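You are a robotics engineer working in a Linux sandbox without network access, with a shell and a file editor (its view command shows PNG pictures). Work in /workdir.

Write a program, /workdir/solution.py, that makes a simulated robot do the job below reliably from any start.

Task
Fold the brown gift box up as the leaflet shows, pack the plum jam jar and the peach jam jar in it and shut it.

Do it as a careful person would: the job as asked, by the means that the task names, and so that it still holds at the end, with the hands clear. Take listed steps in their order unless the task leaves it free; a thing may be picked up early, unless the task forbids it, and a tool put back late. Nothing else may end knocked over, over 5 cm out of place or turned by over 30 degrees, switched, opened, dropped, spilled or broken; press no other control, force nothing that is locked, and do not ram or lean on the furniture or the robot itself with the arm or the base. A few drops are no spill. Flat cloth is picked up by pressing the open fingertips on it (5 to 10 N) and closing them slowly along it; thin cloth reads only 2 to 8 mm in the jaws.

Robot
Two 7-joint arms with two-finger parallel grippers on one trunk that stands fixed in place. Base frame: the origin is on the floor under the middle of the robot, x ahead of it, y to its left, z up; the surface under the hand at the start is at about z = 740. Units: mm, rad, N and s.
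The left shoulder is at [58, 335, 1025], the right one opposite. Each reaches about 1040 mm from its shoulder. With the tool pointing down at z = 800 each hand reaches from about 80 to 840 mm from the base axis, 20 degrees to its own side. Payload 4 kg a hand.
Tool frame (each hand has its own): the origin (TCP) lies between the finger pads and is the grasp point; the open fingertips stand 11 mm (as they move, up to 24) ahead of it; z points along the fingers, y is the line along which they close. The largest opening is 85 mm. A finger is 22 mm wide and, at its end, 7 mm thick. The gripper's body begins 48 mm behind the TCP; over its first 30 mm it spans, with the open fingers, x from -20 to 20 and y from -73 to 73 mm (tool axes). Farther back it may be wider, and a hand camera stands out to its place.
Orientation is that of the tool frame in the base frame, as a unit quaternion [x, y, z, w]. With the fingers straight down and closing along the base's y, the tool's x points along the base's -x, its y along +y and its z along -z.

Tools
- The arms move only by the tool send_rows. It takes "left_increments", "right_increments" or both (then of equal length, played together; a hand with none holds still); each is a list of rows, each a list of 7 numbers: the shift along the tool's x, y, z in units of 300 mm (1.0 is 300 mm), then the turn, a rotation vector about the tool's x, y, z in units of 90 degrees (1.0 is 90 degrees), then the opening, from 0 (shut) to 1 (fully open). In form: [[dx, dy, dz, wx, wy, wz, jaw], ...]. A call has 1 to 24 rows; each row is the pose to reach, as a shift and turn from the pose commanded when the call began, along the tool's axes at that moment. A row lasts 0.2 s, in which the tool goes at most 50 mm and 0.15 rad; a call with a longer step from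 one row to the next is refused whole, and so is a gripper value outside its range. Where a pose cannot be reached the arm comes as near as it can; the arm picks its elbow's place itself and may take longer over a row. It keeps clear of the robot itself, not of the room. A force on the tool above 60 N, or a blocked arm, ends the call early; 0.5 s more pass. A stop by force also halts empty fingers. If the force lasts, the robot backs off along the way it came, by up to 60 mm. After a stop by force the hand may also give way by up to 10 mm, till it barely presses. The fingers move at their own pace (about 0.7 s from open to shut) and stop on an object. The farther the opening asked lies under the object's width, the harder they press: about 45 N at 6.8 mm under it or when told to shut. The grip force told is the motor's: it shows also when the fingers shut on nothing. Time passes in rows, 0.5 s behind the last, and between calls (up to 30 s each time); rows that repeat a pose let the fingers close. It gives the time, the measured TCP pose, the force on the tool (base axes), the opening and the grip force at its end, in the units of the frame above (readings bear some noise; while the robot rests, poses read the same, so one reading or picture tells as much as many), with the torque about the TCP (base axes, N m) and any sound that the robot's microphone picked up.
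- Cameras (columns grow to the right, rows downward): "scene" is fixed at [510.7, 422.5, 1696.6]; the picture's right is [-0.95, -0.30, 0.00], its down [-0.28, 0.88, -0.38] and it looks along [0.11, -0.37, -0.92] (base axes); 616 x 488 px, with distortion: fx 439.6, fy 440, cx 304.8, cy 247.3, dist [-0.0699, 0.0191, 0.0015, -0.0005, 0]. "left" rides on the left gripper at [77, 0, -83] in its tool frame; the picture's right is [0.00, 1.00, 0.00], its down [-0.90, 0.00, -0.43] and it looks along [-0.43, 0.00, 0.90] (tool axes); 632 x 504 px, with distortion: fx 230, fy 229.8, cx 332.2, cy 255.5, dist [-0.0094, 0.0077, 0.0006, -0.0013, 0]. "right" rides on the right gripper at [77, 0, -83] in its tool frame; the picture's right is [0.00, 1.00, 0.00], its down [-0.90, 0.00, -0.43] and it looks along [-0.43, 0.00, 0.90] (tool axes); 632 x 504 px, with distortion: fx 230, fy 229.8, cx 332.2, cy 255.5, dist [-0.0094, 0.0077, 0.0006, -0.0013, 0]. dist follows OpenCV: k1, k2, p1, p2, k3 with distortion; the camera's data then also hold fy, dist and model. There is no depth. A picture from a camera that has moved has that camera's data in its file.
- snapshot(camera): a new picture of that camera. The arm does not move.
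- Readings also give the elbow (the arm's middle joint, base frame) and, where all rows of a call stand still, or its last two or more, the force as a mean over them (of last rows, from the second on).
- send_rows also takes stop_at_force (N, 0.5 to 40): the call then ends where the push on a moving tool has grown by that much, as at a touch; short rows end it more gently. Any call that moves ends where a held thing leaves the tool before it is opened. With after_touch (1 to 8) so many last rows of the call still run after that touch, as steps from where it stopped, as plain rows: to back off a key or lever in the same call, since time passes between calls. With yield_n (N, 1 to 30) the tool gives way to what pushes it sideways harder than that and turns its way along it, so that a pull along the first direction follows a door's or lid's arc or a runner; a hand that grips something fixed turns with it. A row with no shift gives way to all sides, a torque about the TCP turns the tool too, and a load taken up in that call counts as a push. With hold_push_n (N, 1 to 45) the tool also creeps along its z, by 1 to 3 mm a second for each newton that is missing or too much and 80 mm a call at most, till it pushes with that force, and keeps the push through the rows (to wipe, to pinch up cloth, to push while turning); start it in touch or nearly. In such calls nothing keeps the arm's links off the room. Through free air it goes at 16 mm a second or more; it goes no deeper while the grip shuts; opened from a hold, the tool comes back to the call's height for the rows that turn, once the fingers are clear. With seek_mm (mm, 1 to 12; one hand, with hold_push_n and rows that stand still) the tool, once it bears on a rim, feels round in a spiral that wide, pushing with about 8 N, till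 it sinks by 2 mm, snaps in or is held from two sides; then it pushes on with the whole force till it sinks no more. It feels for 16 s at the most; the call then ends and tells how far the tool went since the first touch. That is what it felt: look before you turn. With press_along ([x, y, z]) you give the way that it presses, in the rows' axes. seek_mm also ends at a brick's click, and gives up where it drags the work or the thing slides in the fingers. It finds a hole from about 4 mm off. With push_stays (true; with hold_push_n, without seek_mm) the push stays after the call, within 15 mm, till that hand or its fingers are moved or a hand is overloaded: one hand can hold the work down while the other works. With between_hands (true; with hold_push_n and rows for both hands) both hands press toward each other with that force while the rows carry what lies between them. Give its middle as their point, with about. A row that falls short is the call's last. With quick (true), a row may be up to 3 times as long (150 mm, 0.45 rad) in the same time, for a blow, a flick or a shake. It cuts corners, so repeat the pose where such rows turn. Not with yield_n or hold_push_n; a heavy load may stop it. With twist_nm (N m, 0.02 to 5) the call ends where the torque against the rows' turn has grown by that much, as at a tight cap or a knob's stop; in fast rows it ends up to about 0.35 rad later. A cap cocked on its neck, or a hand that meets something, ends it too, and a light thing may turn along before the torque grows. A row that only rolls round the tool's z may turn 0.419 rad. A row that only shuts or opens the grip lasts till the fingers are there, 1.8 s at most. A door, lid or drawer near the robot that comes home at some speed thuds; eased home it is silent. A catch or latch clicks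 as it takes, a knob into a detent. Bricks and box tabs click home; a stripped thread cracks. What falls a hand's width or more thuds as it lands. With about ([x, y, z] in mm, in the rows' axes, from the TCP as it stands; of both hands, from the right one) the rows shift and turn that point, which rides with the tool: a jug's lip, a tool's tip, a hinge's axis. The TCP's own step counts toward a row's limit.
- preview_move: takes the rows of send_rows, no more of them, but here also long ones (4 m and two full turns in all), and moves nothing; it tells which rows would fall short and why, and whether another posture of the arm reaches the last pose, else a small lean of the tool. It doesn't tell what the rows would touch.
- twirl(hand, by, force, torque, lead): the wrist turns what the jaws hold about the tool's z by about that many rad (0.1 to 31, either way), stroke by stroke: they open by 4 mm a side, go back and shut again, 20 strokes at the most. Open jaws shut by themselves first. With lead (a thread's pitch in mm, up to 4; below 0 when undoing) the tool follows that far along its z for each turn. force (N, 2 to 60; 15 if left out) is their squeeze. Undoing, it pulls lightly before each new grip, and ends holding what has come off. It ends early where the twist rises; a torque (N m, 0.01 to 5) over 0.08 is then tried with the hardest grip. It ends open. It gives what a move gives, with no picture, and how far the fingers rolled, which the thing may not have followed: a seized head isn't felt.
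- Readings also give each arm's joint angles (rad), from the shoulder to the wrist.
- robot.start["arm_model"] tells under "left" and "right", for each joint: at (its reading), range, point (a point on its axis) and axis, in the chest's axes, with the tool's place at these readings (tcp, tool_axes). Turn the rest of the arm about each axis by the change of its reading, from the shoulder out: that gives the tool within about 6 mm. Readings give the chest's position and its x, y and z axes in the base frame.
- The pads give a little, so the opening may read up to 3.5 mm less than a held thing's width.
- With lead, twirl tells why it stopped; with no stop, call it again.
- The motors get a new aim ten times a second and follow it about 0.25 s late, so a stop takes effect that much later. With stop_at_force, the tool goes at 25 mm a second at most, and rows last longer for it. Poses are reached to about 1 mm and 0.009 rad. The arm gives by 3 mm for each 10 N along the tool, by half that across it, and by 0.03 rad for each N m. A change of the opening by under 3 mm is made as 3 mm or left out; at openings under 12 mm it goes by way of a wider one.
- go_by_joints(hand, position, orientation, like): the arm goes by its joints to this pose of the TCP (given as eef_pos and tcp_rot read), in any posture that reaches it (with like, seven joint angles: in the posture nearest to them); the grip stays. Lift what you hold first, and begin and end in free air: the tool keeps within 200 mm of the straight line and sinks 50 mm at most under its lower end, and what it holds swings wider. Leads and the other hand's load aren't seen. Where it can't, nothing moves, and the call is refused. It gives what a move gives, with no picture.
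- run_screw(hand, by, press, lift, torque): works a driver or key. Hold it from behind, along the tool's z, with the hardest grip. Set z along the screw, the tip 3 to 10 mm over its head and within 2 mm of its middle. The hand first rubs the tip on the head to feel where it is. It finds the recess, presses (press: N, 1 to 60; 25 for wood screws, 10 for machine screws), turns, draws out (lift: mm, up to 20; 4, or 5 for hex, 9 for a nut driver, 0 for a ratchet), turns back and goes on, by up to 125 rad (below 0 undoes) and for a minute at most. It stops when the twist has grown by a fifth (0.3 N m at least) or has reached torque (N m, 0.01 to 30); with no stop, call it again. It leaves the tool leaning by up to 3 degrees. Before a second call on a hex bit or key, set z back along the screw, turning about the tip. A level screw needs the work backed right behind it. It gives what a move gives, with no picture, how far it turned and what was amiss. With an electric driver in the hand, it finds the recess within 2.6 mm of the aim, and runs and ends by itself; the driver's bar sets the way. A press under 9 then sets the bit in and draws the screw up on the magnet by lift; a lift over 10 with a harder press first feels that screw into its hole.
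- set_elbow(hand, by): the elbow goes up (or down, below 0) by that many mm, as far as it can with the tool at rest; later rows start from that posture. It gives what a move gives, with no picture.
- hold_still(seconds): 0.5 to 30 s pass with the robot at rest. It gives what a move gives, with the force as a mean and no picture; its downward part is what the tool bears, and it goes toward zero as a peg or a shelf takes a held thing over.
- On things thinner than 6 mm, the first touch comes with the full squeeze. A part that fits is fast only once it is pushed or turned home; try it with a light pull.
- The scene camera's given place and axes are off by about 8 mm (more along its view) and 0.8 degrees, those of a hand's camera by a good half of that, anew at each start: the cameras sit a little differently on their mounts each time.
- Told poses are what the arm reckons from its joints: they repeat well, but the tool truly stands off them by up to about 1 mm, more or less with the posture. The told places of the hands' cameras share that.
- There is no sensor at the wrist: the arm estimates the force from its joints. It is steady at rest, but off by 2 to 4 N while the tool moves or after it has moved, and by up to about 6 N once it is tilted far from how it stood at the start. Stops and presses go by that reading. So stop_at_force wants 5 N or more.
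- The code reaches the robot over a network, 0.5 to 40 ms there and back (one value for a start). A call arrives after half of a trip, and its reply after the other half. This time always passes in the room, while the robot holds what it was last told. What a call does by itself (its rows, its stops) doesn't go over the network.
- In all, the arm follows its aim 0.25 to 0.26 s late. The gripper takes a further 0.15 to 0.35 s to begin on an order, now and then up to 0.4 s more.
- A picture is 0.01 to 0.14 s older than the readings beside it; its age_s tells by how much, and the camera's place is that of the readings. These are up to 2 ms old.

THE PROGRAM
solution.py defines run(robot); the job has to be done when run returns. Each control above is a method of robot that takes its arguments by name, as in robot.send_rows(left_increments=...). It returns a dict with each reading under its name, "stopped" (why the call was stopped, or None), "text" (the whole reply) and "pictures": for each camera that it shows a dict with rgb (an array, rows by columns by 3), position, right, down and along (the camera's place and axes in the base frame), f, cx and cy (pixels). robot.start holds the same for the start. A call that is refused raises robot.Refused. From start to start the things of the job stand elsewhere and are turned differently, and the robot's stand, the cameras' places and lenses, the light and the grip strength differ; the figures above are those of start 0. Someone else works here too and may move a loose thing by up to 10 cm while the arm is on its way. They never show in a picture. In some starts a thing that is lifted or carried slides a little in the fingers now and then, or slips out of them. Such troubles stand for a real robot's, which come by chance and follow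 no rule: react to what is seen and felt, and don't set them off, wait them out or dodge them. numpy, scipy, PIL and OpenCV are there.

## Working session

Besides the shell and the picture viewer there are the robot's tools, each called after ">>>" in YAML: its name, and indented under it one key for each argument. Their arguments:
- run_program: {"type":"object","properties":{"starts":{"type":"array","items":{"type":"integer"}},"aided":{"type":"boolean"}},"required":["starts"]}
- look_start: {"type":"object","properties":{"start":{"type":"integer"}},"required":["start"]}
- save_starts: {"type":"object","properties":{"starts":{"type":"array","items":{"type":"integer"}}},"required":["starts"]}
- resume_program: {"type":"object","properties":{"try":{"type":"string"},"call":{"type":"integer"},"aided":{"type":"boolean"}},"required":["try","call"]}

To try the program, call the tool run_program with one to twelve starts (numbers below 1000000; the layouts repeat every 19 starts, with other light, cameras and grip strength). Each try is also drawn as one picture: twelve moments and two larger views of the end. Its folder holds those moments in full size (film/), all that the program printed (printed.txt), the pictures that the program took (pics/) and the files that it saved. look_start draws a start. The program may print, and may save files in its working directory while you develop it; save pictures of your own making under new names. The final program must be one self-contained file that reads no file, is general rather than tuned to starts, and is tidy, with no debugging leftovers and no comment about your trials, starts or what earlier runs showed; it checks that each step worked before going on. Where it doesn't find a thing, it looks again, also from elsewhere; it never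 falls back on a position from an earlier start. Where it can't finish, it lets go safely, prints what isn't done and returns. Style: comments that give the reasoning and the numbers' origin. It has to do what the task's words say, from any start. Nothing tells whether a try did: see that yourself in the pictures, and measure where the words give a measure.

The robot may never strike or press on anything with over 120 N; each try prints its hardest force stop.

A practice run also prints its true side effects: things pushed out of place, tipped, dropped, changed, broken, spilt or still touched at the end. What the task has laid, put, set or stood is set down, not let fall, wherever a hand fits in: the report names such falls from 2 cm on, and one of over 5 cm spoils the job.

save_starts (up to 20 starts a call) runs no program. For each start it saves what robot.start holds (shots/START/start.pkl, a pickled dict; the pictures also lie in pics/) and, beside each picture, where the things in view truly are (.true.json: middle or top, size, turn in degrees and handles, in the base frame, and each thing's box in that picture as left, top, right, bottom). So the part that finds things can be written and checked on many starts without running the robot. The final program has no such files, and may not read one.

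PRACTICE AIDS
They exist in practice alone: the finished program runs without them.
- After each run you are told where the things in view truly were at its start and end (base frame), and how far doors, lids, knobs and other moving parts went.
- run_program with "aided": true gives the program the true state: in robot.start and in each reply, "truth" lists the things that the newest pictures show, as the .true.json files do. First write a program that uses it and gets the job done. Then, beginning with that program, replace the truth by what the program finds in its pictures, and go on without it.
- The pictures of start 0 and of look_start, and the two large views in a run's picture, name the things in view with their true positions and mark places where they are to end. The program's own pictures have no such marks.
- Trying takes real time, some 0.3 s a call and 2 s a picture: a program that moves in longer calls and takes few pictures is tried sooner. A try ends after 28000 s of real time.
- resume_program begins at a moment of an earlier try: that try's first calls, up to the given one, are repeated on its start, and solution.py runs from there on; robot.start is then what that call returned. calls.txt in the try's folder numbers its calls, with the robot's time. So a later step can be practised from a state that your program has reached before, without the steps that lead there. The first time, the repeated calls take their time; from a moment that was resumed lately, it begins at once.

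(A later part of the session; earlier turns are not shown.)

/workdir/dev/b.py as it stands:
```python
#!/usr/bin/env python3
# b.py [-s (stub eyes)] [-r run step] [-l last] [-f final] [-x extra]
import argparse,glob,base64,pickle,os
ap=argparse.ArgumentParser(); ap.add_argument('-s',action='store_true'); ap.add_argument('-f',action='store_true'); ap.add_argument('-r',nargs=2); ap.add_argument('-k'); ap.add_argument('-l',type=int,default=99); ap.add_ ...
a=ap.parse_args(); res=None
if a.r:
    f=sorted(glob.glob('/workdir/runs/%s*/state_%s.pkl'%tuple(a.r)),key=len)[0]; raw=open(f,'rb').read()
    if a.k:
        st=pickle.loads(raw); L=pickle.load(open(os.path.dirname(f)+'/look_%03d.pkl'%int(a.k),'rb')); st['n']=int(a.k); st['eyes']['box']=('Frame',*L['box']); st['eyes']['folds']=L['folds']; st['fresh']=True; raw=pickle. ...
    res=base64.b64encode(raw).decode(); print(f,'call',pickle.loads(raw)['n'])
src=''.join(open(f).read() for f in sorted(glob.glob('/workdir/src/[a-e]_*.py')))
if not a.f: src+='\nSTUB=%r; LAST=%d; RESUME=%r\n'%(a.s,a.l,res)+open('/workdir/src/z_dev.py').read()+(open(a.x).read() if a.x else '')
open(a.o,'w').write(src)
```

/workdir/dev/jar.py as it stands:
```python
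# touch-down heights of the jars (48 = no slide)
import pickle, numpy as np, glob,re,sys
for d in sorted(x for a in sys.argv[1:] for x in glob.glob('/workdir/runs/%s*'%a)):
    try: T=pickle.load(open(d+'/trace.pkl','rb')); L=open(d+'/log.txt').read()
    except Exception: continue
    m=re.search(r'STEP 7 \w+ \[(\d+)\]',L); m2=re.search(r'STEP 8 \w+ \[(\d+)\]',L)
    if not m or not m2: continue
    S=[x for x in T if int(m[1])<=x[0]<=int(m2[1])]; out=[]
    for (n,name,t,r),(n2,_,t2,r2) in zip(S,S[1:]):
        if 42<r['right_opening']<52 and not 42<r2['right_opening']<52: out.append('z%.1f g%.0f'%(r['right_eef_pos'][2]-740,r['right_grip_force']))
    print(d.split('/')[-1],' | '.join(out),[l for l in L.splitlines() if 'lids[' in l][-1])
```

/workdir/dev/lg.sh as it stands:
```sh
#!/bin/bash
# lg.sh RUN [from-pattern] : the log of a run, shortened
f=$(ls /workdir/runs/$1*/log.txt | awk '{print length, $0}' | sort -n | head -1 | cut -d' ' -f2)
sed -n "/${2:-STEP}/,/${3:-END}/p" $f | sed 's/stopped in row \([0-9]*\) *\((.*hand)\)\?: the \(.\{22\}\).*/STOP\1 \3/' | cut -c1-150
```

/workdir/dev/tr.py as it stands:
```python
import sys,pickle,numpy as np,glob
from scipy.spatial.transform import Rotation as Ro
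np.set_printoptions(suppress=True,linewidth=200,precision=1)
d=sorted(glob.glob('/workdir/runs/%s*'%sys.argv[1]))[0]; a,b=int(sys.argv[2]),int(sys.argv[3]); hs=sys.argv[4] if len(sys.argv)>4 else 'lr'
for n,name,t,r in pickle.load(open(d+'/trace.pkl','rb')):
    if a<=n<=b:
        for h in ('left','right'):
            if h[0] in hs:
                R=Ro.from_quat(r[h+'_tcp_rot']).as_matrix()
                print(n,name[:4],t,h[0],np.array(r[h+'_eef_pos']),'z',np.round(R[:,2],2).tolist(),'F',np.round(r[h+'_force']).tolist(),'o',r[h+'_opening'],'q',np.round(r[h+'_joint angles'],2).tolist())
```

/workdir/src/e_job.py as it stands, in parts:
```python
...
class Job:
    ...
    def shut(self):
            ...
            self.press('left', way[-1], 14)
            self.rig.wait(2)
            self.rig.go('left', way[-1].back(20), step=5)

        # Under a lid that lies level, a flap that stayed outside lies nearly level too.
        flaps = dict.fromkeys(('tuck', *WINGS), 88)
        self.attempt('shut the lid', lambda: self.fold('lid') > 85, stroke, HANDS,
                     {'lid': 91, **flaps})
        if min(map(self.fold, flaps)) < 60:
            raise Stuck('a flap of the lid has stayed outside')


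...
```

```bash
cd /workdir && sed -i 's/if min(map(self.fold, flaps)) < 60:/if min(map(self.fold, flaps)) < 35:/' src/e_job.py && bash dev/lg.sh 066_start100 | sed -n '/STEP 6/,/STEP 7/p'; bash dev/lg.sh 066_start106 | sed -n '/STEP 7/,/STEP 8/p'; python3 dev/jar.py 066; grep -n "NOTE" runs/066_start100/log.txt | grep -v click | cut -c1-200; grep -n "NOTE" runs/066_start106/log.txt | grep -v click | cut -c1-200
```

```text
STEP 6 right_wall [136] t=342
  look[143] (521 230 -91)  sh88 rFE=85 rBE=78
  look[150] (521 230 -90)  sh89 BAC=89 rFE=85 rBE=89
   NOTE[163] heard: click, click
   NOTE[163] STOP3 arm was blocked; the c
roll the right side wall: STOP3 arm was blocked; the c
  look[166] (520 232 -90)  sh91 rO=89 rT=82 rI=98
  look[170] (520 229 -90)  sh92
STEP 7 pack [170] t=434
STEP 7 pack [174] t=451
  lids[174] [542 -78] /
  lids[179] [542 -96] [ 637 -161] /
  lids[183] [539 -96] [ 629 -154] /
   NOTE[185] STOP4 force on the tool chan
pack the jars: STOP4 force on the tool chan
  look[188] (525 229 -90)  sh96
  lids[188] [583 -26] /
  lids[193] [ 637 -162] [584 -41] /
  lids[197] [582 -38] [ 631 -152] /
  look[202] (525 229 -90)  sh94
   NOTE[204] STOP20 force on the tool chan
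  look[209] (525 229 -90)  sh95
  lids[209] [526 263] /
  lids[214] [ 637 -162] /
  lids[218] [ 636 -160] /
  look[223] (525 229 -90)  sh97
   NOTE[225] STOP20 force on the tool chan
  look[230] (525 229 -90)  sh96
  lids[230] [526 264] [526 199] /
STEP 8 tuck_flap [230] t=561
066_start100 z49.2 g44 | z48.4 g42   lids[214] [519 263] [519 197] /
066_start101 z47.9 g30 | z48.0 g30   lids[204] [491 261] [489 194] /
066_start102 z48.2 g28 | z47.9 g28   lids[204] [521 257] [521 191] /
066_start103 z47.7 g24 | z47.7 g24   lids[209] [493 270] [493 203] /
066_start104 z47.6 g37 | z48.8 g36   lids[203] [491 261] [491 195] /
066_start105 z48.6 g45 | z48.1 g44   lids[197] [486 260] [487 193] /
066_start106 z47.7 g26 | z47.6 g26   lids[230] [526 264] [526 199] /
066_start107 z62.1 g23 | z49.0 g22   lids[198] [534 265] [522 200] /
28:   NOTE[163] stopped in row 3 (right hand): the arm was blocked; the commanded pose is now the measured one
38:   NOTE[188] stopped in row 20 (right hand): the force on the tool changed by as much as was asked; the commanded pose now lies on the row's li
44:   NOTE[209] stopped in row 20 (right hand): the force on the tool changed by as much as was asked; the commanded pose now lies on the row's li
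22:   NOTE[128] stopped in row 24 (left hand): the held thing left the tool; the commanded pose is now the measured one
29:   NOTE[165] stopped in row 24 (right hand): the held thing left the tool; the commanded pose is now the measured one
37:   NOTE[185] stopped in row 4 (right hand): the force on the tool changed by as much as was asked; the commanded pose now lies on the row's lin
44:   NOTE[204] stopped in row 20 (right hand): the force on the tool changed by as much as was asked; the commanded pose now lies on the row's li
50:   NOTE[225] stopped in row 20 (right hand): the force on the tool changed by as much as was asked; the commanded pose now lies on the row's li
```

```bash
cd /workdir && sed -n 28,42p runs/066_start106/log.txt | cut -c1-220; python3 dev/tr.py 066_start106 168 198 r | cut -c1-170; ls runs/066_start106/pics | grep png | sed -n 38,56p | tr '\n' ' '; sed -n 170,200p runs/066_start106/calls.txt | tr '\n' ';'
```

```text
  look[159] (523 232 -91)  sh91 FRO=88 rFE=88
   NOTE[165] stopped in row 24 (right hand): the held thing left the tool; the commanded pose is now the measured one
   NOTE[168] heard: click, click
  look[170] (523 234 -91)  sh91 rO=89 rT=82 rI=98
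  look[174] (525 229 -90)  sh96
STEP 7 pack [174] t=451
  lids[174] [542 -78] /
  lids[179] [542 -96] [ 637 -161] /
  lids[183] [539 -96] [ 629 -154] /
   NOTE[185] stopped in row 4 (right hand): the force on the tool changed by as much as was asked; the commanded pose now lies on the row's lin
pack the jars: stopped in row 4 (right hand): the force on the tool changed by as much as was asked; the commanded pose now lies on the row's line, as far along as the tool got
  look[188] (525 229 -90)  sh96
  lids[188] [583 -26] /
  lids[193] [ 637 -162] [584 -41] /
  lids[197] [582 -38] [ 631 -152] /
168 send 434.4 r [502.7 141.4 785.7] z [0.24, -0.01, -0.97] F [1.0, 1.0, 26.0] o 9.5 q [0.64, 1.04, -0.59, 1.22, -2.27, -1.0, 1.69]
169 send 441.5 r [499.1  28.8 902.4] z [0.01, 0.77, -0.64] F [1.0, -2.0, -2.0] o 85.3 q [-0.34, 0.97, -1.03, 1.8, -0.1, 0.36, 1.36]
171 send 450.2 r [499.1  28.9 902.5] z [0.02, 0.77, -0.64] F [-0.0, -1.0, -2.0] o 84.7 q [-0.34, 0.97, -1.03, 1.8, -0.1, 0.36, 1.36]
172 send 450.9 r [499.1  28.9 902.5] z [0.02, 0.77, -0.64] F [-0.0, -1.0, -2.0] o 84.7 q [-0.34, 0.97, -1.03, 1.8, -0.1, 0.36, 1.36]
175 go_b 453.9 r [498.4  28.4 901.8] z [0.01, 0.77, -0.64] F [1.0, -2.0, -2.0] o 85.3 q [-0.21, 0.84, -0.76, 1.81, -0.7, 0.46, 1.89]
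176 go_b 455.7 r [498.6  28.7 901.6] z [0.02, 0.76, -0.65] F [-1.0, -2.0, -3.0] o 84.7 q [-0.0, 0.73, -0.42, 1.82, -1.07, 0.64, 2.15]
177 go_b 457.5 r [498.7  28.5 902.2] z [0.02, 0.76, -0.64] F [0.0, -1.0, -2.0] o 84.7 q [0.26, 0.68, -0.01, 1.83, -1.29, 0.86, 2.28]
178 send 462.1 r [ 500.4 -335.2  998.5] z [0.0, 0.58, -0.82] F [-0.0, -1.0, -2.0] o 84.7 q [-0.19, 0.5, 0.31, 1.57, -0.68, 1.47, 2.27]
180 send 466.1 r [542.6 -98.  850.8] z [0.19, -0.18, -0.97] F [1.0, -0.0, -1.0] o 72.1 q [0.78, 0.7, 0.3, 1.56, 0.09, 0.83, 1.75]
181 go_b 468.5 r [542.4 -96.1 851.4] z [0.18, -0.18, -0.97] F [-0.0, 0.0, -0.0] o 72.1 q [0.56, 0.7, -0.06, 1.54, 0.38, 0.89, 1.52]
182 go_b 470.0 r [542.6 -96.1 851.1] z [0.18, -0.18, -0.97] F [1.0, -0.0, -1.0] o 72.1 q [0.38, 0.74, -0.36, 1.54, 0.62, 0.96, 1.33]
184 send 471.0 r [539.1 -96.4 830.4] z [0.18, -0.18, -0.97] F [0.0, -1.0, -0.0] o 72.1 q [0.39, 0.76, -0.35, 1.57, 0.64, 0.92, 1.3]
185 send 473.4 r [541.6 -93.9 800.1] z [0.2, -0.17, -0.97] F [0.0, 0.0, -1.0] o 72.8 q [0.4, 0.8, -0.32, 1.6, 0.68, 0.83, 1.24]
186 send 478.2 r [504.4  26.8 902. ] z [-0.0, 0.76, -0.65] F [1.0, -0.0, -2.0] o 85.3 q [-0.27, 0.91, -0.89, 1.77, -0.4, 0.44, 1.63]
189 go_b 480.8 r [504.1  26.3 902.3] z [0.0, 0.77, -0.64] F [1.0, -2.0, -2.0] o 85.3 q [-0.14, 0.79, -0.62, 1.78, -0.84, 0.56, 2.01]
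190 go_b 482.2 r [503.8  26.5 901.8] z [0.0, 0.76, -0.65] F [-0.0, -2.0, -2.0] o 85.3 q [0.03, 0.72, -0.36, 1.79, -1.07, 0.69, 2.16]
191 go_b 483.8 r [503.3  26.5 901.5] z [-0.0, 0.76, -0.65] F [0.0, -1.0, -2.0] o 85.3 q [0.25, 0.69, -0.02, 1.79, -1.25, 0.88, 2.26]
192 send 488.1 r [ 499.5 -336.1  998.4] z [0.0, 0.57, -0.82] F [2.0, -3.0, -2.0] o 85.3 q [-0.2, 0.49, 0.3, 1.57, -0.68, 1.46, 2.26]
194 send 492.5 r [584.4 -42.1 850.8] z [0.18, -0.18, -0.97] F [0.0, -0.0, -0.0] o 72.4 q [0.78, 0.84, 0.29, 1.28, 0.05, 0.99, 1.74]
195 go_b 494.0 r [583.9 -43.2 851.4] z [0.18, -0.18, -0.97] F [-0.0, 0.0, -1.0] o 72.4 q [0.61, 0.83, -0.04, 1.28, 0.34, 1.02, 1.54]
196 go_b 496.2 r [583.2 -40.8 850.3] z [0.18, -0.18, -0.97] F [0.0, -2.0, -1.0] o 72.4 q [0.48, 0.86, -0.32, 1.27, 0.57, 1.09, 1.39]
198 send 497.2 r [581.2 -38.4 830.8] z [0.18, -0.18, -0.97] F [0.0, -0.0, -1.0] o 72.4 q [0.48, 0.88, -0.31, 1.28, 0.58, 1.05, 1.37]
152_left.png 166_left.png 174_right.png 182_right.png 194_right.png 206_right.png 209_left.png 210_right.png 216_right.png 220_right.png 224_left.png 225_right.png 231_right.png 235_right.png 240_left.png 247_left.png 248_right.png 253_right.png 258_right.png 170 441.5 s snapshot;171 450.2 s send_rows;172 450.9 s send_rows;173 450.9 s snapshot;174 450.9 s snapshot;175 453.9 s go_by_joints;176 455.7 s go_by_joints;177 457.5 s go_by_joints;178 462.1 s send_rows;179 462.2 s snapshot;180 466.1 s send_rows;181 468.5 s go_by_joints;182 470.0 s go_by_joints;183 470.0 s snapshot;184 471.0 s send_rows;185 473.4 s send_rows;186 478.2 s send_rows;187 478.2 s snapshot;188 478.2 s snapshot;189 480.8 s go_by_joints;190 482.2 s go_by_joints;191 483.8 s go_by_joints;192 488.1 s send_rows;193 488.1 s snapshot;194 492.5 s send_rows;195 494.0 s go_by_joints;196 496.2 s go_by_joints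;197 496.2 s snapshot;198 497.2 s send_rows;199 499.6 s send_rows;200 501.3 s send_rows;
```

```bash
cd /workdir && awk 'length>100{print FILENAME": "FNR}' src/[a-e]_*.py; python3 dev/b.py
```

```text
(no output)
```

>>> run_program:
  starts: [108,109,110,111,112,113,114,115,116,117,118,119]

```text
start 108: the program ran to its end; ended at 669 s after 264 calls; force stops 0; side effects: none; picture: runs/071_start108/film.png
truly, at the start (base frame, mm): brown gift box middle [517.0, 136.0, 741.0], turned -99.0 degrees; plum jam jar middle [453.0, -160.0, 763.0], turned -112.0 degrees; brown gift box inside top [521.0, 135.0, 743.0], turned -99.0 degrees; peach jam jar middle [600.0, -118.0, 763.0], turned -58.0 degrees; brown gift box right inner wall middle [485.0, -56.0, 741.0], turned to 0.0 degrees (shut 90.0, open 0.0); brown gift box left outer wall middle [537.0, 259.0, 741.0], turned to -0.0 degrees (shut 90.0, open 0.0); brown gift box right wall top middle [491.0, -22.0, 741.0], turned to 0.0 degrees (shut 90.0, open 0.0); brown gift box left front ear middle [452.0, 261.0, 741.0], turned to -0.0 degrees (shut 90.0, open 0.0); brown gift box left wall top middle [543.0, 293.0, 741.0], turned to 0.0 degrees (shut 90.0, open 0.0); brown gift box front wall middle [433.0, 149.0, 741.0], turned to 0.0 degrees (shut 90.0, open 0.0); brown gift box left back ear middle [618.0, 234.0, 741.0], turned to 0.0 degrees (shut 90.0, open 0.0); brown gift box right outer wall middle [496.0, 12.0, 741.0], turned to -0.0 degrees (shut 90.0, open 0.0); brown gift box left inner wall middle [548.0, 327.0, 741.0], turned to 0.0 degrees (shut 90.0, open 0.0); brown gift box right back ear middle [581.0, 10.0, 741.0], turned to 0.0 degrees (shut 90.0, open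 0.0); brown gift box back wall middle [601.0, 122.0, 741.0], turned to -0.0 degrees (shut 90.0, open 0.0); brown gift box right lid wing middle [667.0, 4.0, 741.0], turned to 0.0 degrees (shut 90.0, open 0.0)
truly, at the end (base frame, mm): brown gift box left wall top middle [493.0, 321.0, 805.0], turned to 82.0 degrees (shut 90.0, open 0.0); brown gift box right wall top middle [489.0, 141.0, 805.0], turned to 80.7 degrees (shut 90.0, open 0.0); brown gift box left outer wall middle [493.0, 324.0, 773.0], turned to 89.6 degrees (shut 90.0, open 0.0); brown gift box left lid wing middle [494.0, 313.0, 779.0], turned to 89.1 degrees (shut 90.0, open 0.0); brown gift box right outer wall middle [489.0, 137.0, 773.0], turned to 89.6 degrees (shut 90.0, open 0.0); brown gift box left inner wall middle [493.0, 317.0, 774.0], turned to 97.3 degrees (shut 90.0, open 0.0); brown gift box right lid wing middle [490.0, 148.0, 779.0], turned to 89.1 degrees (shut 90.0, open 0.0); brown gift box right inner wall middle [489.0, 144.0, 775.0], turned to 98.6 degrees (shut 90.0, open 0.0); brown gift box lid middle [491.0, 231.0, 802.0], turned to 91.2 degrees (shut 90.0, open 0.0); brown gift box tuck flap middle [439.0, 232.0, 772.0], turned to 88.4 degrees (shut 90.0, open 0.0); brown gift box front wall middle [436.0, 232.0, 773.0], turned to 89.2 degrees (shut 90.0, open 0.0); brown gift box back wall middle [544.0, 230.0, 773.0], turned to 91.2 degrees (shut 90.0, open 0.0)
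truly, parts that move: brown gift box right inner wall turns from 90 (shut) to 0 (open) degrees: 0 at the start, -0.3 to 109.6 on the way, 98.6 at the end; brown gift box left outer wall turns from 90 (shut) to 0 (open) degrees: -0 at the start, -0 to 90.4 on the way, 89.6 at the end; brown gift box right wall top turns from 90 (shut) to 0 (open) degrees: 0 at the start, 0 to 98.4 on the way, 80.7 at the end; brown gift box left front ear turns from 90 (shut) to 0 (open) degrees: -0 at the start, -1.7 to 151 on the way, 89.5 at the end; brown gift box left wall top turns from 90 (shut) to 0 (open) degrees: 0 at the start, 0 to 98.9 on the way, 82 at the end; brown gift box front wall turns from 90 (shut) to 0 (open) degrees: 0 at the start, 0 to 135.2 on the way, 89.2 at the end; brown gift box left back ear turns from 90 (shut) to 0 (open) degrees: 0 at the start, -36.1 to 145.6 on the way, 89.5 at the end; brown gift box right outer wall turns from 90 (shut) to 0 (open) degrees: -0 at the start, -0 to 89.9 on the way, 89.6 at the end
The jars are packed and the box is shut.
END 669.0 clicks 4 [264]

start 109: the program ran to its end; ended at 651 s after 261 calls; force stops 0; side effects: none; picture: runs/071_start109/film.png
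truly, at the start (base frame, mm): brown gift box middle [496.0, 129.0, 741.0], turned -114.0 degrees; plum jam jar middle [518.0, -163.0, 763.0], turned -79.0 degrees; brown gift box inside top [500.0, 127.0, 743.0], turned -114.0 degrees; peach jam jar middle [597.0, -106.0, 763.0], turned -112.0 degrees; brown gift box left front ear middle [466.0, 267.0, 741.0], turned to -0.0 degrees (shut 90.0, open 0.0); brown gift box left outer wall middle [548.0, 243.0, 741.0], turned to -0.0 degrees (shut 90.0, open 0.0); brown gift box left wall top middle [562.0, 275.0, 741.0], turned to 0.0 degrees (shut 90.0, open 0.0); brown gift box left inner wall middle [576.0, 306.0, 741.0], turned to 0.0 degrees (shut 90.0, open 0.0); brown gift box front wall middle [419.0, 164.0, 741.0], turned to 0.0 degrees (shut 90.0, open 0.0); brown gift box left back ear middle [620.0, 198.0, 741.0], turned to 0.0 degrees (shut 90.0, open 0.0); brown gift box back wall middle [575.0, 94.0, 741.0], turned to -0.0 degrees (shut 90.0, open 0.0); brown gift box right front ear middle [373.0, 59.0, 741.0], turned to -0.0 degrees (shut 90.0, open 0.0); brown gift box right inner wall middle [417.0, -48.0, 741.0], turned to 0.0 degrees (shut 90.0, open 0.0); brown gift box left lid wing middle [694.0, 156.0, 741.0], turned to 0.0 degrees (shut 90.0, open 0.0); brown gift box right outer wall middle [445.0, 15.0, 741.0], turned to -0.0 degrees (shut 90.0, open 0.0); brown gift box right wall top middle [431.0, -17.0, 741.0], turned to 0.0 degrees (shut 90.0, open 0.0)
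truly, at the end (base frame, mm): brown gift box left wall top middle [494.0, 317.0, 805.0], turned to 81.0 degrees (shut 90.0, open 0.0); brown gift box right wall top middle [495.0, 137.0, 805.0], turned to 81.4 degrees (shut 90.0, open 0.0); brown gift box left outer wall middle [494.0, 320.0, 773.0], turned to 89.6 degrees (shut 90.0, open 0.0); brown gift box right outer wall middle [495.0, 133.0, 773.0], turned to 89.6 degrees (shut 90.0, open 0.0); brown gift box left lid wing middle [495.0, 309.0, 779.0], turned to 89.1 degrees (shut 90.0, open 0.0); brown gift box right lid wing middle [496.0, 145.0, 779.0], turned to 89.3 degrees (shut 90.0, open 0.0); brown gift box left inner wall middle [494.0, 313.0, 775.0], turned to 98.3 degrees (shut 90.0, open 0.0); brown gift box right inner wall middle [495.0, 141.0, 775.0], turned to 97.9 degrees (shut 90.0, open 0.0); brown gift box lid middle [495.0, 227.0, 802.0], turned to 91.2 degrees (shut 90.0, open 0.0); brown gift box tuck flap middle [443.0, 227.0, 772.0], turned to 88.4 degrees (shut 90.0, open 0.0); brown gift box front wall middle [440.0, 227.0, 773.0], turned to 89.2 degrees (shut 90.0, open 0.0); brown gift box back wall middle [548.0, 227.0, 773.0], turned to 91.2 degrees (shut 90.0, open 0.0)
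truly, parts that move: brown gift box left front ear turns from 90 (shut) to 0 (open) degrees: -0 at the start, -3.5 to 147.4 on the way, 89.5 at the end; brown gift box left outer wall turns from 90 (shut) to 0 (open) degrees: -0 at the start, -0 to 90.4 on the way, 89.6 at the end; brown gift box left wall top turns from 90 (shut) to 0 (open) degrees: 0 at the start, 0 to 99.3 on the way, 81 at the end; brown gift box left inner wall turns from 90 (shut) to 0 (open) degrees: 0 at the start, 0 to 110.3 on the way, 98.3 at the end; brown gift box front wall turns from 90 (shut) to 0 (open) degrees: 0 at the start, 0 to 136.4 on the way, 89.2 at the end; brown gift box left back ear turns from 90 (shut) to 0 (open) degrees: 0 at the start, -37.2 to 150.4 on the way, 89.5 at the end; brown gift box back wall turns from 90 (shut) to 0 (open) degrees: -0 at the start, -0 to 150.1 on the way, 91.2 at the end; brown gift box right front ear turns from 90 (shut) to 0 (open) degrees: -0 at the start, -3.5 to 147.3 on the way, 89.5 at the end
The jars are packed and the box is shut.
END 650.8 clicks 4 [261]

start 110: the program ran to its end; ended at 655 s after 263 calls; force stops 0; side effects: none; picture: runs/071_start110/film.png
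truly, at the start (base frame, mm): brown gift box middle [559.0, 3.0, 741.0], turned -59.0 degrees; plum jam jar middle [538.0, -201.0, 763.0], turned -101.0 degrees; brown gift box inside top [562.0, 5.0, 743.0], turned -59.0 degrees; peach jam jar middle [646.0, -244.0, 763.0], turned -77.0 degrees; brown gift box left wall top middle [477.0, 141.0, 741.0], turned to 0.0 degrees (shut 90.0, open 0.0); brown gift box left inner wall middle [459.0, 170.0, 741.0], turned to 0.0 degrees (shut 90.0, open 0.0); brown gift box left back ear middle [573.0, 144.0, 741.0], turned to 0.0 degrees (shut 90.0, open 0.0); brown gift box left outer wall middle [495.0, 111.0, 741.0], turned to -0.0 degrees (shut 90.0, open 0.0); brown gift box right front ear middle [545.0, -137.0, 741.0], turned to -0.0 degrees (shut 90.0, open 0.0); brown gift box right inner wall middle [659.0, -163.0, 741.0], turned to 0.0 degrees (shut 90.0, open 0.0); brown gift box right wall top middle [641.0, -134.0, 741.0], turned to 0.0 degrees (shut 90.0, open 0.0); brown gift box left lid wing middle [651.0, 181.0, 741.0], turned to 0.0 degrees (shut 90.0, open 0.0); brown gift box left front ear middle [428.0, 58.0, 741.0], turned to -0.0 degrees (shut 90.0, open 0.0); brown gift box right outer wall middle [623.0, -104.0, 741.0], turned to -0.0 degrees (shut 90.0, open 0.0); brown gift box back wall middle [633.0, 47.0, 741.0], turned to -0.0 degrees (shut 90.0, open 0.0); brown gift box lid middle [704.0, 90.0, 741.0], turned to -0.0 degrees (shut 90.0, open 0.0)
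truly, at the end (base frame, mm): brown gift box left wall top middle [522.0, 319.0, 805.0], turned to 81.1 degrees (shut 90.0, open 0.0); brown gift box right wall top middle [522.0, 138.0, 805.0], turned to 80.4 degrees (shut 90.0, open 0.0); brown gift box left outer wall middle [522.0, 322.0, 773.0], turned to 89.6 degrees (shut 90.0, open 0.0); brown gift box left lid wing middle [523.0, 311.0, 779.0], turned to 89.1 degrees (shut 90.0, open 0.0); brown gift box right outer wall middle [522.0, 135.0, 773.0], turned to 89.6 degrees (shut 90.0, open 0.0); brown gift box left inner wall middle [522.0, 315.0, 775.0], turned to 98.2 degrees (shut 90.0, open 0.0); brown gift box right lid wing middle [523.0, 146.0, 779.0], turned to 89.1 degrees (shut 90.0, open 0.0); brown gift box right inner wall middle [522.0, 142.0, 775.0], turned to 98.9 degrees (shut 90.0, open 0.0); brown gift box lid middle [522.0, 228.0, 802.0], turned to 91.3 degrees (shut 90.0, open 0.0); brown gift box front wall middle [467.0, 228.0, 773.0], turned to 89.2 degrees (shut 90.0, open 0.0); brown gift box tuck flap middle [470.0, 228.0, 772.0], turned to 88.3 degrees (shut 90.0, open 0.0); brown gift box back wall middle [575.0, 229.0, 773.0], turned to 91.2 degrees (shut 90.0, open 0.0)
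truly, parts that move: brown gift box left wall top turns from 90 (shut) to 0 (open) degrees: 0 at the start, -0.2 to 99.3 on the way, 81.1 at the end; brown gift box left inner wall turns from 90 (shut) to 0 (open) degrees: 0 at the start, 0 to 109.5 on the way, 98.2 at the end; brown gift box left back ear turns from 90 (shut) to 0 (open) degrees: 0 at the start, -36.7 to 147.3 on the way, 89.5 at the end; brown gift box left outer wall turns from 90 (shut) to 0 (open) degrees: -0 at the start, -0 to 90.4 on the way, 89.6 at the end; brown gift box right front ear turns from 90 (shut) to 0 (open) degrees: -0 at the start, -1.6 to 147 on the way, 89.5 at the end; brown gift box right inner wall turns from 90 (shut) to 0 (open) degrees: 0 at the start, -0.2 to 109.4 on the way, 98.9 at the end; brown gift box right wall top turns from 90 (shut) to 0 (open) degrees: 0 at the start, 0 to 99 on the way, 80.4 at the end; brown gift box left lid wing turns from 90 (shut) to 0 (open) degrees: 0 at the start, 0 to 148.6 on the way, 89.1 at the end
The jars are packed and the box is shut.
END 654.8 clicks 4 [263]

start 111: the program ran to its end; ended at 658 s after 263 calls; force stops 0; side effects: none; picture: runs/071_start111/film.png
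truly, at the start (base frame, mm): brown gift box middle [502.0, 161.0, 741.0], turned -128.0 degrees; plum jam jar middle [475.0, -194.0, 763.0], turned -75.0 degrees; brown gift box inside top [505.0, 158.0, 743.0], turned -128.0 degrees; peach jam jar middle [595.0, -191.0, 763.0], turned -113.0 degrees; brown gift box left outer wall middle [578.0, 260.0, 741.0], turned to -0.0 degrees (shut 90.0, open 0.0); brown gift box left wall top middle [599.0, 287.0, 741.0], turned to 0.0 degrees (shut 90.0, open 0.0); brown gift box left front ear middle [504.0, 302.0, 741.0], turned to -0.0 degrees (shut 90.0, open 0.0); brown gift box left inner wall middle [620.0, 315.0, 741.0], turned to 0.0 degrees (shut 90.0, open 0.0); brown gift box left back ear middle [638.0, 200.0, 741.0], turned to 0.0 degrees (shut 90.0, open 0.0); brown gift box front wall middle [434.0, 213.0, 741.0], turned to 0.0 degrees (shut 90.0, open 0.0); brown gift box back wall middle [570.0, 109.0, 741.0], turned to -0.0 degrees (shut 90.0, open 0.0); brown gift box left lid wing middle [700.0, 141.0, 741.0], turned to 0.0 degrees (shut 90.0, open 0.0); brown gift box right lid wing middle [572.0, -26.0, 741.0], turned to 0.0 degrees (shut 90.0, open 0.0); brown gift box lid middle [636.0, 57.0, 741.0], turned to -0.0 degrees (shut 90.0, open 0.0); brown gift box right back ear middle [499.0, 19.0, 741.0], turned to 0.0 degrees (shut 90.0, open 0.0); brown gift box right front ear middle [366.0, 122.0, 741.0], turned to -0.0 degrees (shut 90.0, open 0.0)
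truly, at the end (base frame, mm): brown gift box right wall top middle [495.0, 135.0, 805.0], turned to 82.8 degrees (shut 90.0, open 0.0); brown gift box left wall top middle [497.0, 315.0, 805.0], turned to 82.2 degrees (shut 90.0, open 0.0); brown gift box right outer wall middle [495.0, 132.0, 773.0], turned to 89.6 degrees (shut 90.0, open 0.0); brown gift box left outer wall middle [497.0, 319.0, 773.0], turned to 89.6 degrees (shut 90.0, open 0.0); brown gift box right lid wing middle [497.0, 143.0, 779.0], turned to 89.1 degrees (shut 90.0, open 0.0); brown gift box left lid wing middle [498.0, 307.0, 779.0], turned to 89.1 degrees (shut 90.0, open 0.0); brown gift box right inner wall middle [495.0, 139.0, 774.0], turned to 96.5 degrees (shut 90.0, open 0.0); brown gift box left inner wall middle [497.0, 312.0, 774.0], turned to 97.1 degrees (shut 90.0, open 0.0); brown gift box lid middle [496.0, 225.0, 802.0], turned to 91.2 degrees (shut 90.0, open 0.0); brown gift box front wall middle [442.0, 225.0, 773.0], turned to 89.2 degrees (shut 90.0, open 0.0); brown gift box tuck flap middle [445.0, 225.0, 772.0], turned to 88.3 degrees (shut 90.0, open 0.0); brown gift box back wall middle [549.0, 225.0, 773.0], turned to 91.2 degrees (shut 90.0, open 0.0); gift box leaflet middle [923.0, 30.0, 873.0], turned -96.0 degrees
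truly, parts that move: brown gift box left outer wall turns from 90 (shut) to 0 (open) degrees: -0 at the start, -0 to 90.3 on the way, 89.6 at the end; brown gift box left wall top turns from 90 (shut) to 0 (open) degrees: 0 at the start, 0 to 99.2 on the way, 82.2 at the end; brown gift box left front ear turns from 90 (shut) to 0 (open) degrees: -0 at the start, -2.1 to 150.3 on the way, 89.5 at the end; brown gift box left inner wall turns from 90 (shut) to 0 (open) degrees: 0 at the start, 0 to 109.4 on the way, 97.1 at the end; brown gift box left back ear turns from 90 (shut) to 0 (open) degrees: 0 at the start, -37.9 to 147 on the way, 89.5 at the end; brown gift box front wall turns from 90 (shut) to 0 (open) degrees: 0 at the start, 0 to 135.5 on the way, 89.2 at the end; brown gift box back wall turns from 90 (shut) to 0 (open) degrees: -0 at the start, -0 to 150.5 on the way, 91.2 at the end; brown gift box left lid wing turns from 90 (shut) to 0 (open) degrees: 0 at the start, 0 to 148.3 on the way, 89.1 at the end
The jars are packed and the box is shut.
END 658.0 clicks 4 [263]

start 112: the program ran to its end; ended at 668 s after 271 calls; force stops 0; side effects: none; picture: runs/071_start112/film.png
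truly, at the start (base frame, mm): brown gift box middle [518.0, 139.0, 741.0], turned -60.0 degrees; plum jam jar middle [510.0, -91.0, 763.0], turned -80.0 degrees; brown gift box inside top [522.0, 141.0, 743.0], turned -60.0 degrees; peach jam jar middle [569.0, -162.0, 763.0], turned -95.0 degrees; brown gift box left wall top middle [439.0, 277.0, 741.0], turned to 0.0 degrees (shut 90.0, open 0.0); brown gift box left outer wall middle [456.0, 247.0, 741.0], turned to -0.0 degrees (shut 90.0, open 0.0); brown gift box left inner wall middle [422.0, 307.0, 741.0], turned to 0.0 degrees (shut 90.0, open 0.0); brown gift box left back ear middle [535.0, 280.0, 741.0], turned to 0.0 degrees (shut 90.0, open 0.0); brown gift box right front ear middle [502.0, -2.0, 741.0], turned to -0.0 degrees (shut 90.0, open 0.0); brown gift box right inner wall middle [615.0, -29.0, 741.0], turned to 0.0 degrees (shut 90.0, open 0.0); brown gift box left front ear middle [389.0, 196.0, 741.0], turned to -0.0 degrees (shut 90.0, open 0.0); brown gift box right wall top middle [598.0, 1.0, 741.0], turned to 0.0 degrees (shut 90.0, open 0.0); brown gift box left lid wing middle [613.0, 315.0, 741.0], turned to 0.0 degrees (shut 90.0, open 0.0); brown gift box right outer wall middle [581.0, 31.0, 741.0], turned to -0.0 degrees (shut 90.0, open 0.0); brown gift box back wall middle [593.0, 182.0, 741.0], turned to -0.0 degrees (shut 90.0, open 0.0); brown gift box front wall middle [445.0, 96.0, 741.0], turned to 0.0 degrees (shut 90.0, open 0.0)
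truly, at the end (base frame, mm): brown gift box left wall top middle [493.0, 317.0, 805.0], turned to 81.6 degrees (shut 90.0, open 0.0); brown gift box right wall top middle [492.0, 137.0, 805.0], turned to 81.3 degrees (shut 90.0, open 0.0); brown gift box left outer wall middle [493.0, 321.0, 773.0], turned to 89.6 degrees (shut 90.0, open 0.0); brown gift box left lid wing middle [494.0, 310.0, 779.0], turned to 89.1 degrees (shut 90.0, open 0.0); brown gift box left inner wall middle [493.0, 314.0, 775.0], turned to 97.6 degrees (shut 90.0, open 0.0); brown gift box right outer wall middle [492.0, 134.0, 773.0], turned to 89.6 degrees (shut 90.0, open 0.0); brown gift box right lid wing middle [493.0, 145.0, 779.0], turned to 89.1 degrees (shut 90.0, open 0.0); brown gift box right inner wall middle [492.0, 141.0, 775.0], turned to 98.0 degrees (shut 90.0, open 0.0); brown gift box lid middle [493.0, 227.0, 802.0], turned to 91.2 degrees (shut 90.0, open 0.0); brown gift box tuck flap middle [441.0, 228.0, 772.0], turned to 88.4 degrees (shut 90.0, open 0.0); brown gift box front wall middle [438.0, 228.0, 773.0], turned to 89.2 degrees (shut 90.0, open 0.0); brown gift box back wall middle [546.0, 227.0, 773.0], turned to 91.2 degrees (shut 90.0, open 0.0)
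truly, parts that move: brown gift box left wall top turns from 90 (shut) to 0 (open) degrees: 0 at the start, 0 to 99.1 on the way, 81.6 at the end; brown gift box left outer wall turns from 90 (shut) to 0 (open) degrees: -0 at the start, -0 to 90.4 on the way, 89.6 at the end; brown gift box left inner wall turns from 90 (shut) to 0 (open) degrees: 0 at the start, 0 to 109.4 on the way, 97.6 at the end; brown gift box left back ear turns from 90 (shut) to 0 (open) degrees: 0 at the start, -36.9 to 147.6 on the way, 89.5 at the end; brown gift box right front ear turns from 90 (shut) to 0 (open) degrees: -0 at the start, -2.9 to 145.4 on the way, 89.5 at the end; brown gift box right inner wall turns from 90 (shut) to 0 (open) degrees: 0 at the start, -0.3 to 109.7 on the way, 98 at the end; brown gift box left front ear turns from 90 (shut) to 0 (open) degrees: -0 at the start, -2.9 to 151.6 on the way, 89.5 at the end; brown gift box right wall top turns from 90 (shut) to 0 (open) degrees: 0 at the start, 0 to 98.6 on the way, 81.3 at the end
The jars are packed and the box is shut.
END 668.0 clicks 4 [271]

start 113: the program ran to its end; ended at 657 s after 262 calls; force stops 0; side effects: none; picture: runs/071_start113/film.png
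truly, at the start (base frame, mm): brown gift box middle [558.0, 70.0, 742.0], turned -88.0 degrees; plum jam jar middle [505.0, -254.0, 763.0], turned -83.0 degrees; brown gift box inside top [562.0, 70.0, 743.0], turned -88.0 degrees; peach jam jar middle [590.0, -243.0, 763.0], turned -87.0 degrees; brown gift box right inner wall middle [566.0, -124.0, 742.0], turned to 0.0 degrees (shut 90.0, open 0.0); brown gift box right wall top middle [565.0, -90.0, 742.0], turned to 0.0 degrees (shut 90.0, open 0.0); brown gift box front wall middle [473.0, 67.0, 742.0], turned to -0.0 degrees (shut 90.0, open 0.0); brown gift box right front ear middle [479.0, -47.0, 742.0], turned to -0.0 degrees (shut 90.0, open 0.0); brown gift box right outer wall middle [563.0, -55.0, 742.0], turned to -0.0 degrees (shut 90.0, open 0.0); brown gift box left front ear middle [469.0, 180.0, 742.0], turned to -0.0 degrees (shut 90.0, open 0.0); brown gift box left outer wall middle [553.0, 195.0, 742.0], turned to -0.0 degrees (shut 90.0, open 0.0); brown gift box left wall top middle [551.0, 230.0, 742.0], turned to -0.0 degrees (shut 90.0, open 0.0); brown gift box right back ear middle [647.0, -40.0, 742.0], turned to -0.0 degrees (shut 90.0, open 0.0); brown gift box left inner wall middle [550.0, 264.0, 742.0], turned to 0.0 degrees (shut 90.0, open 0.0); brown gift box back wall middle [644.0, 74.0, 742.0], turned to -0.0 degrees (shut 90.0, open 0.0); brown gift box left back ear middle [637.0, 187.0, 742.0], turned to 0.0 degrees (shut 90.0, open 0.0)
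truly, at the end (base frame, mm): brown gift box left wall top middle [493.0, 317.0, 805.0], turned to 82.0 degrees (shut 90.0, open 0.0); brown gift box right wall top middle [496.0, 137.0, 805.0], turned to 81.3 degrees (shut 90.0, open 0.0); brown gift box left outer wall middle [493.0, 321.0, 773.0], turned to 89.6 degrees (shut 90.0, open 0.0); brown gift box right outer wall middle [496.0, 134.0, 773.0], turned to 89.6 degrees (shut 90.0, open 0.0); brown gift box left lid wing middle [494.0, 309.0, 779.0], turned to 89.1 degrees (shut 90.0, open 0.0); brown gift box left inner wall middle [493.0, 313.0, 774.0], turned to 97.3 degrees (shut 90.0, open 0.0); brown gift box right lid wing middle [497.0, 145.0, 779.0], turned to 89.1 degrees (shut 90.0, open 0.0); brown gift box right inner wall middle [496.0, 141.0, 775.0], turned to 98.0 degrees (shut 90.0, open 0.0); brown gift box lid middle [495.0, 227.0, 802.0], turned to 91.2 degrees (shut 90.0, open 0.0); brown gift box tuck flap middle [443.0, 226.0, 772.0], turned to 88.4 degrees (shut 90.0, open 0.0); brown gift box front wall middle [440.0, 226.0, 773.0], turned to 89.2 degrees (shut 90.0, open 0.0); brown gift box back wall middle [548.0, 228.0, 773.0], turned to 91.2 degrees (shut 90.0, open 0.0)
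truly, parts that move: brown gift box right inner wall turns from 90 (shut) to 0 (open) degrees: 0 at the start, 0 to 110 on the way, 98 at the end; brown gift box right wall top turns from 90 (shut) to 0 (open) degrees: 0 at the start, 0 to 99 on the way, 81.3 at the end; brown gift box front wall turns from 90 (shut) to 0 (open) degrees: -0 at the start, -0 to 135.2 on the way, 89.2 at the end; brown gift box right front ear turns from 90 (shut) to 0 (open) degrees: -0 at the start, -1.6 to 150.4 on the way, 89.5 at the end; brown gift box right outer wall turns from 90 (shut) to 0 (open) degrees: -0 at the start, -0 to 90.1 on the way, 89.6 at the end; brown gift box left front ear turns from 90 (shut) to 0 (open) degrees: -0 at the start, -1.6 to 150.8 on the way, 89.5 at the end; brown gift box left outer wall turns from 90 (shut) to 0 (open) degrees: -0 at the start, -0 to 90.4 on the way, 89.6 at the end; brown gift box left wall top turns from 90 (shut) to 0 (open) degrees: -0 at the start, -0 to 99.3 on the way, 82 at the end
The jars are packed and the box is shut.
END 657.4 clicks 4 [262]

start 114: the program ran to its end; ended at 657 s after 258 calls; force stops 0; side effects: none; picture: runs/071_start114/film.png
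truly, at the start (base frame, mm): brown gift box middle [523.0, 163.0, 741.0], turned -51.0 degrees; plum jam jar middle [575.0, -193.0, 763.0], turned -53.0 degrees; brown gift box inside top [526.0, 165.0, 743.0], turned -51.0 degrees; peach jam jar middle [650.0, -180.0, 763.0], turned -90.0 degrees; brown gift box left front ear middle [387.0, 200.0, 741.0], turned to -0.0 degrees (shut 90.0, open 0.0); brown gift box left outer wall middle [446.0, 261.0, 741.0], turned to -0.0 degrees (shut 90.0, open 0.0); brown gift box left wall top middle [424.0, 288.0, 741.0], turned to 0.0 degrees (shut 90.0, open 0.0); brown gift box front wall middle [457.0, 110.0, 741.0], turned to 0.0 degrees (shut 90.0, open 0.0); brown gift box left inner wall middle [402.0, 315.0, 741.0], turned to 0.0 degrees (shut 90.0, open 0.0); brown gift box left back ear middle [518.0, 304.0, 741.0], turned to 0.0 degrees (shut 90.0, open 0.0); brown gift box back wall middle [590.0, 216.0, 741.0], turned to -0.0 degrees (shut 90.0, open 0.0); brown gift box right front ear middle [528.0, 22.0, 741.0], turned to -0.0 degrees (shut 90.0, open 0.0); brown gift box left lid wing middle [591.0, 351.0, 741.0], turned to 0.0 degrees (shut 90.0, open 0.0); brown gift box right outer wall middle [601.0, 65.0, 741.0], turned to -0.0 degrees (shut 90.0, open 0.0); brown gift box lid middle [656.0, 268.0, 741.0], turned to -0.0 degrees (shut 90.0, open 0.0); brown gift box right back ear middle [660.0, 126.0, 741.0], turned to 0.0 degrees (shut 90.0, open 0.0)
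truly, at the end (base frame, mm): brown gift box left wall top middle [526.0, 314.0, 805.0], turned to 81.8 degrees (shut 90.0, open 0.0); brown gift box right wall top middle [524.0, 134.0, 805.0], turned to 80.8 degrees (shut 90.0, open 0.0); brown gift box left outer wall middle [526.0, 317.0, 773.0], turned to 89.6 degrees (shut 90.0, open 0.0); brown gift box right outer wall middle [524.0, 130.0, 773.0], turned to 89.6 degrees (shut 90.0, open 0.0); brown gift box left lid wing middle [527.0, 306.0, 779.0], turned to 89.1 degrees (shut 90.0, open 0.0); brown gift box left inner wall middle [526.0, 310.0, 775.0], turned to 97.5 degrees (shut 90.0, open 0.0); brown gift box right lid wing middle [525.0, 141.0, 779.0], turned to 89.1 degrees (shut 90.0, open 0.0); brown gift box right inner wall middle [524.0, 137.0, 775.0], turned to 98.5 degrees (shut 90.0, open 0.0); brown gift box lid middle [525.0, 224.0, 802.0], turned to 91.3 degrees (shut 90.0, open 0.0); brown gift box front wall middle [470.0, 224.0, 773.0], turned to 89.2 degrees (shut 90.0, open 0.0); brown gift box tuck flap middle [473.0, 224.0, 772.0], turned to 88.3 degrees (shut 90.0, open 0.0); brown gift box back wall middle [578.0, 223.0, 773.0], turned to 91.2 degrees (shut 90.0, open 0.0); gift box leaflet middle [930.0, 125.0, 873.0], turned -108.0 degrees
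truly, parts that move: brown gift box left front ear turns from 90 (shut) to 0 (open) degrees: -0 at the start, -1.6 to 150.4 on the way, 89.5 at the end; brown gift box left outer wall turns from 90 (shut) to 0 (open) degrees: -0 at the start, -0 to 90.4 on the way, 89.6 at the end; brown gift box left wall top turns from 90 (shut) to 0 (open) degrees: 0 at the start, 0 to 99.3 on the way, 81.8 at the end; brown gift box front wall turns from 90 (shut) to 0 (open) degrees: 0 at the start, 0 to 135.2 on the way, 89.2 at the end; brown gift box left inner wall turns from 90 (shut) to 0 (open) degrees: 0 at the start, 0 to 109.5 on the way, 97.5 at the end; brown gift box left back ear turns from 90 (shut) to 0 (open) degrees: 0 at the start, -37.8 to 149.8 on the way, 89.5 at the end; brown gift box back wall turns from 90 (shut) to 0 (open) degrees: -0 at the start, -0 to 150.6 on the way, 91.2 at the end; brown gift box right front ear turns from 90 (shut) to 0 (open) degrees: -0 at the start, -1.6 to 146.3 on the way, 89.5 at the end
roll the right side wall: stopped in row 3 (right hand): the arm was blocked; the commanded pose is now the measured one
The jars are packed and the box is shut.
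END 656.6 clicks 4 [258]

start 115: the program ran to its end; ended at 668 s after 266 calls; force stops 0; side effects: none; picture: runs/071_start115/film.png
truly, at the start (base frame, mm): brown gift box middle [499.0, 26.0, 741.0], turned -97.0 degrees; plum jam jar middle [463.0, -220.0, 763.0], turned -100.0 degrees; brown gift box inside top [503.0, 26.0, 743.0], turned -97.0 degrees; peach jam jar middle [598.0, -261.0, 763.0], turned -111.0 degrees; brown gift box right inner wall middle [475.0, -166.0, 741.0], turned to 0.0 degrees (shut 90.0, open 0.0); brown gift box right wall top middle [479.0, -132.0, 741.0], turned to 0.0 degrees (shut 90.0, open 0.0); brown gift box left front ear middle [430.0, 150.0, 741.0], turned to -0.0 degrees (shut 90.0, open 0.0); brown gift box right back ear middle [568.0, -97.0, 741.0], turned to 0.0 degrees (shut 90.0, open 0.0); brown gift box right outer wall middle [484.0, -98.0, 741.0], turned to -0.0 degrees (shut 90.0, open 0.0); brown gift box left outer wall middle [514.0, 150.0, 741.0], turned to -0.0 degrees (shut 90.0, open 0.0); brown gift box front wall middle [414.0, 37.0, 741.0], turned to 0.0 degrees (shut 90.0, open 0.0); brown gift box left wall top middle [519.0, 185.0, 741.0], turned to 0.0 degrees (shut 90.0, open 0.0); brown gift box left inner wall middle [523.0, 219.0, 741.0], turned to 0.0 degrees (shut 90.0, open 0.0); brown gift box right lid wing middle [654.0, -99.0, 741.0], turned to 0.0 degrees (shut 90.0, open 0.0); brown gift box left back ear middle [596.0, 129.0, 741.0], turned to 0.0 degrees (shut 90.0, open 0.0); brown gift box right front ear middle [401.0, -76.0, 741.0], turned to -0.0 degrees (shut 90.0, open 0.0)
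truly, at the end (base frame, mm): brown gift box left wall top middle [494.0, 320.0, 805.0], turned to 80.8 degrees (shut 90.0, open 0.0); brown gift box right wall top middle [493.0, 140.0, 805.0], turned to 81.0 degrees (shut 90.0, open 0.0); brown gift box left outer wall middle [494.0, 324.0, 773.0], turned to 89.6 degrees (shut 90.0, open 0.0); brown gift box left lid wing middle [495.0, 313.0, 779.0], turned to 89.1 degrees (shut 90.0, open 0.0); brown gift box left inner wall middle [494.0, 317.0, 775.0], turned to 98.4 degrees (shut 90.0, open 0.0); brown gift box right outer wall middle [493.0, 137.0, 773.0], turned to 89.6 degrees (shut 90.0, open 0.0); brown gift box right lid wing middle [494.0, 148.0, 779.0], turned to 89.1 degrees (shut 90.0, open 0.0); brown gift box right inner wall middle [493.0, 144.0, 775.0], turned to 98.3 degrees (shut 90.0, open 0.0); brown gift box lid middle [494.0, 230.0, 802.0], turned to 91.3 degrees (shut 90.0, open 0.0); brown gift box front wall middle [439.0, 230.0, 773.0], turned to 89.2 degrees (shut 90.0, open 0.0); brown gift box tuck flap middle [442.0, 230.0, 772.0], turned to 88.3 degrees (shut 90.0, open 0.0); brown gift box back wall middle [547.0, 230.0, 773.0], turned to 91.2 degrees (shut 90.0, open 0.0)
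truly, parts that move: brown gift box right inner wall turns from 90 (shut) to 0 (open) degrees: 0 at the start, -0.1 to 109.6 on the way, 98.3 at the end; brown gift box right wall top turns from 90 (shut) to 0 (open) degrees: 0 at the start, 0 to 98.5 on the way, 81 at the end; brown gift box left front ear turns from 90 (shut) to 0 (open) degrees: -0 at the start, -2.3 to 155.2 on the way, 89.5 at the end; brown gift box right back ear turns from 90 (shut) to 0 (open) degrees: 0 at the start, -12.8 to 146.6 on the way, 89.5 at the end; brown gift box right outer wall turns from 90 (shut) to 0 (open) degrees: -0 at the start, -0 to 89.9 on the way, 89.6 at the end; brown gift box left outer wall turns from 90 (shut) to 0 (open) degrees: -0 at the start, -0 to 90.4 on the way, 89.6 at the end; brown gift box front wall turns from 90 (shut) to 0 (open) degrees: 0 at the start, 0 to 135.6 on the way, 89.2 at the end; brown gift box left wall top turns from 90 (shut) to 0 (open) degrees: 0 at the start, 0 to 98.9 on the way, 80.8 at the end
The jars are packed and the box is shut.
END 667.5 clicks 4 [266]

start 116: the program ran to its end; ended at 647 s after 258 calls; force stops 0; side effects: none; picture: runs/071_start116/film.png
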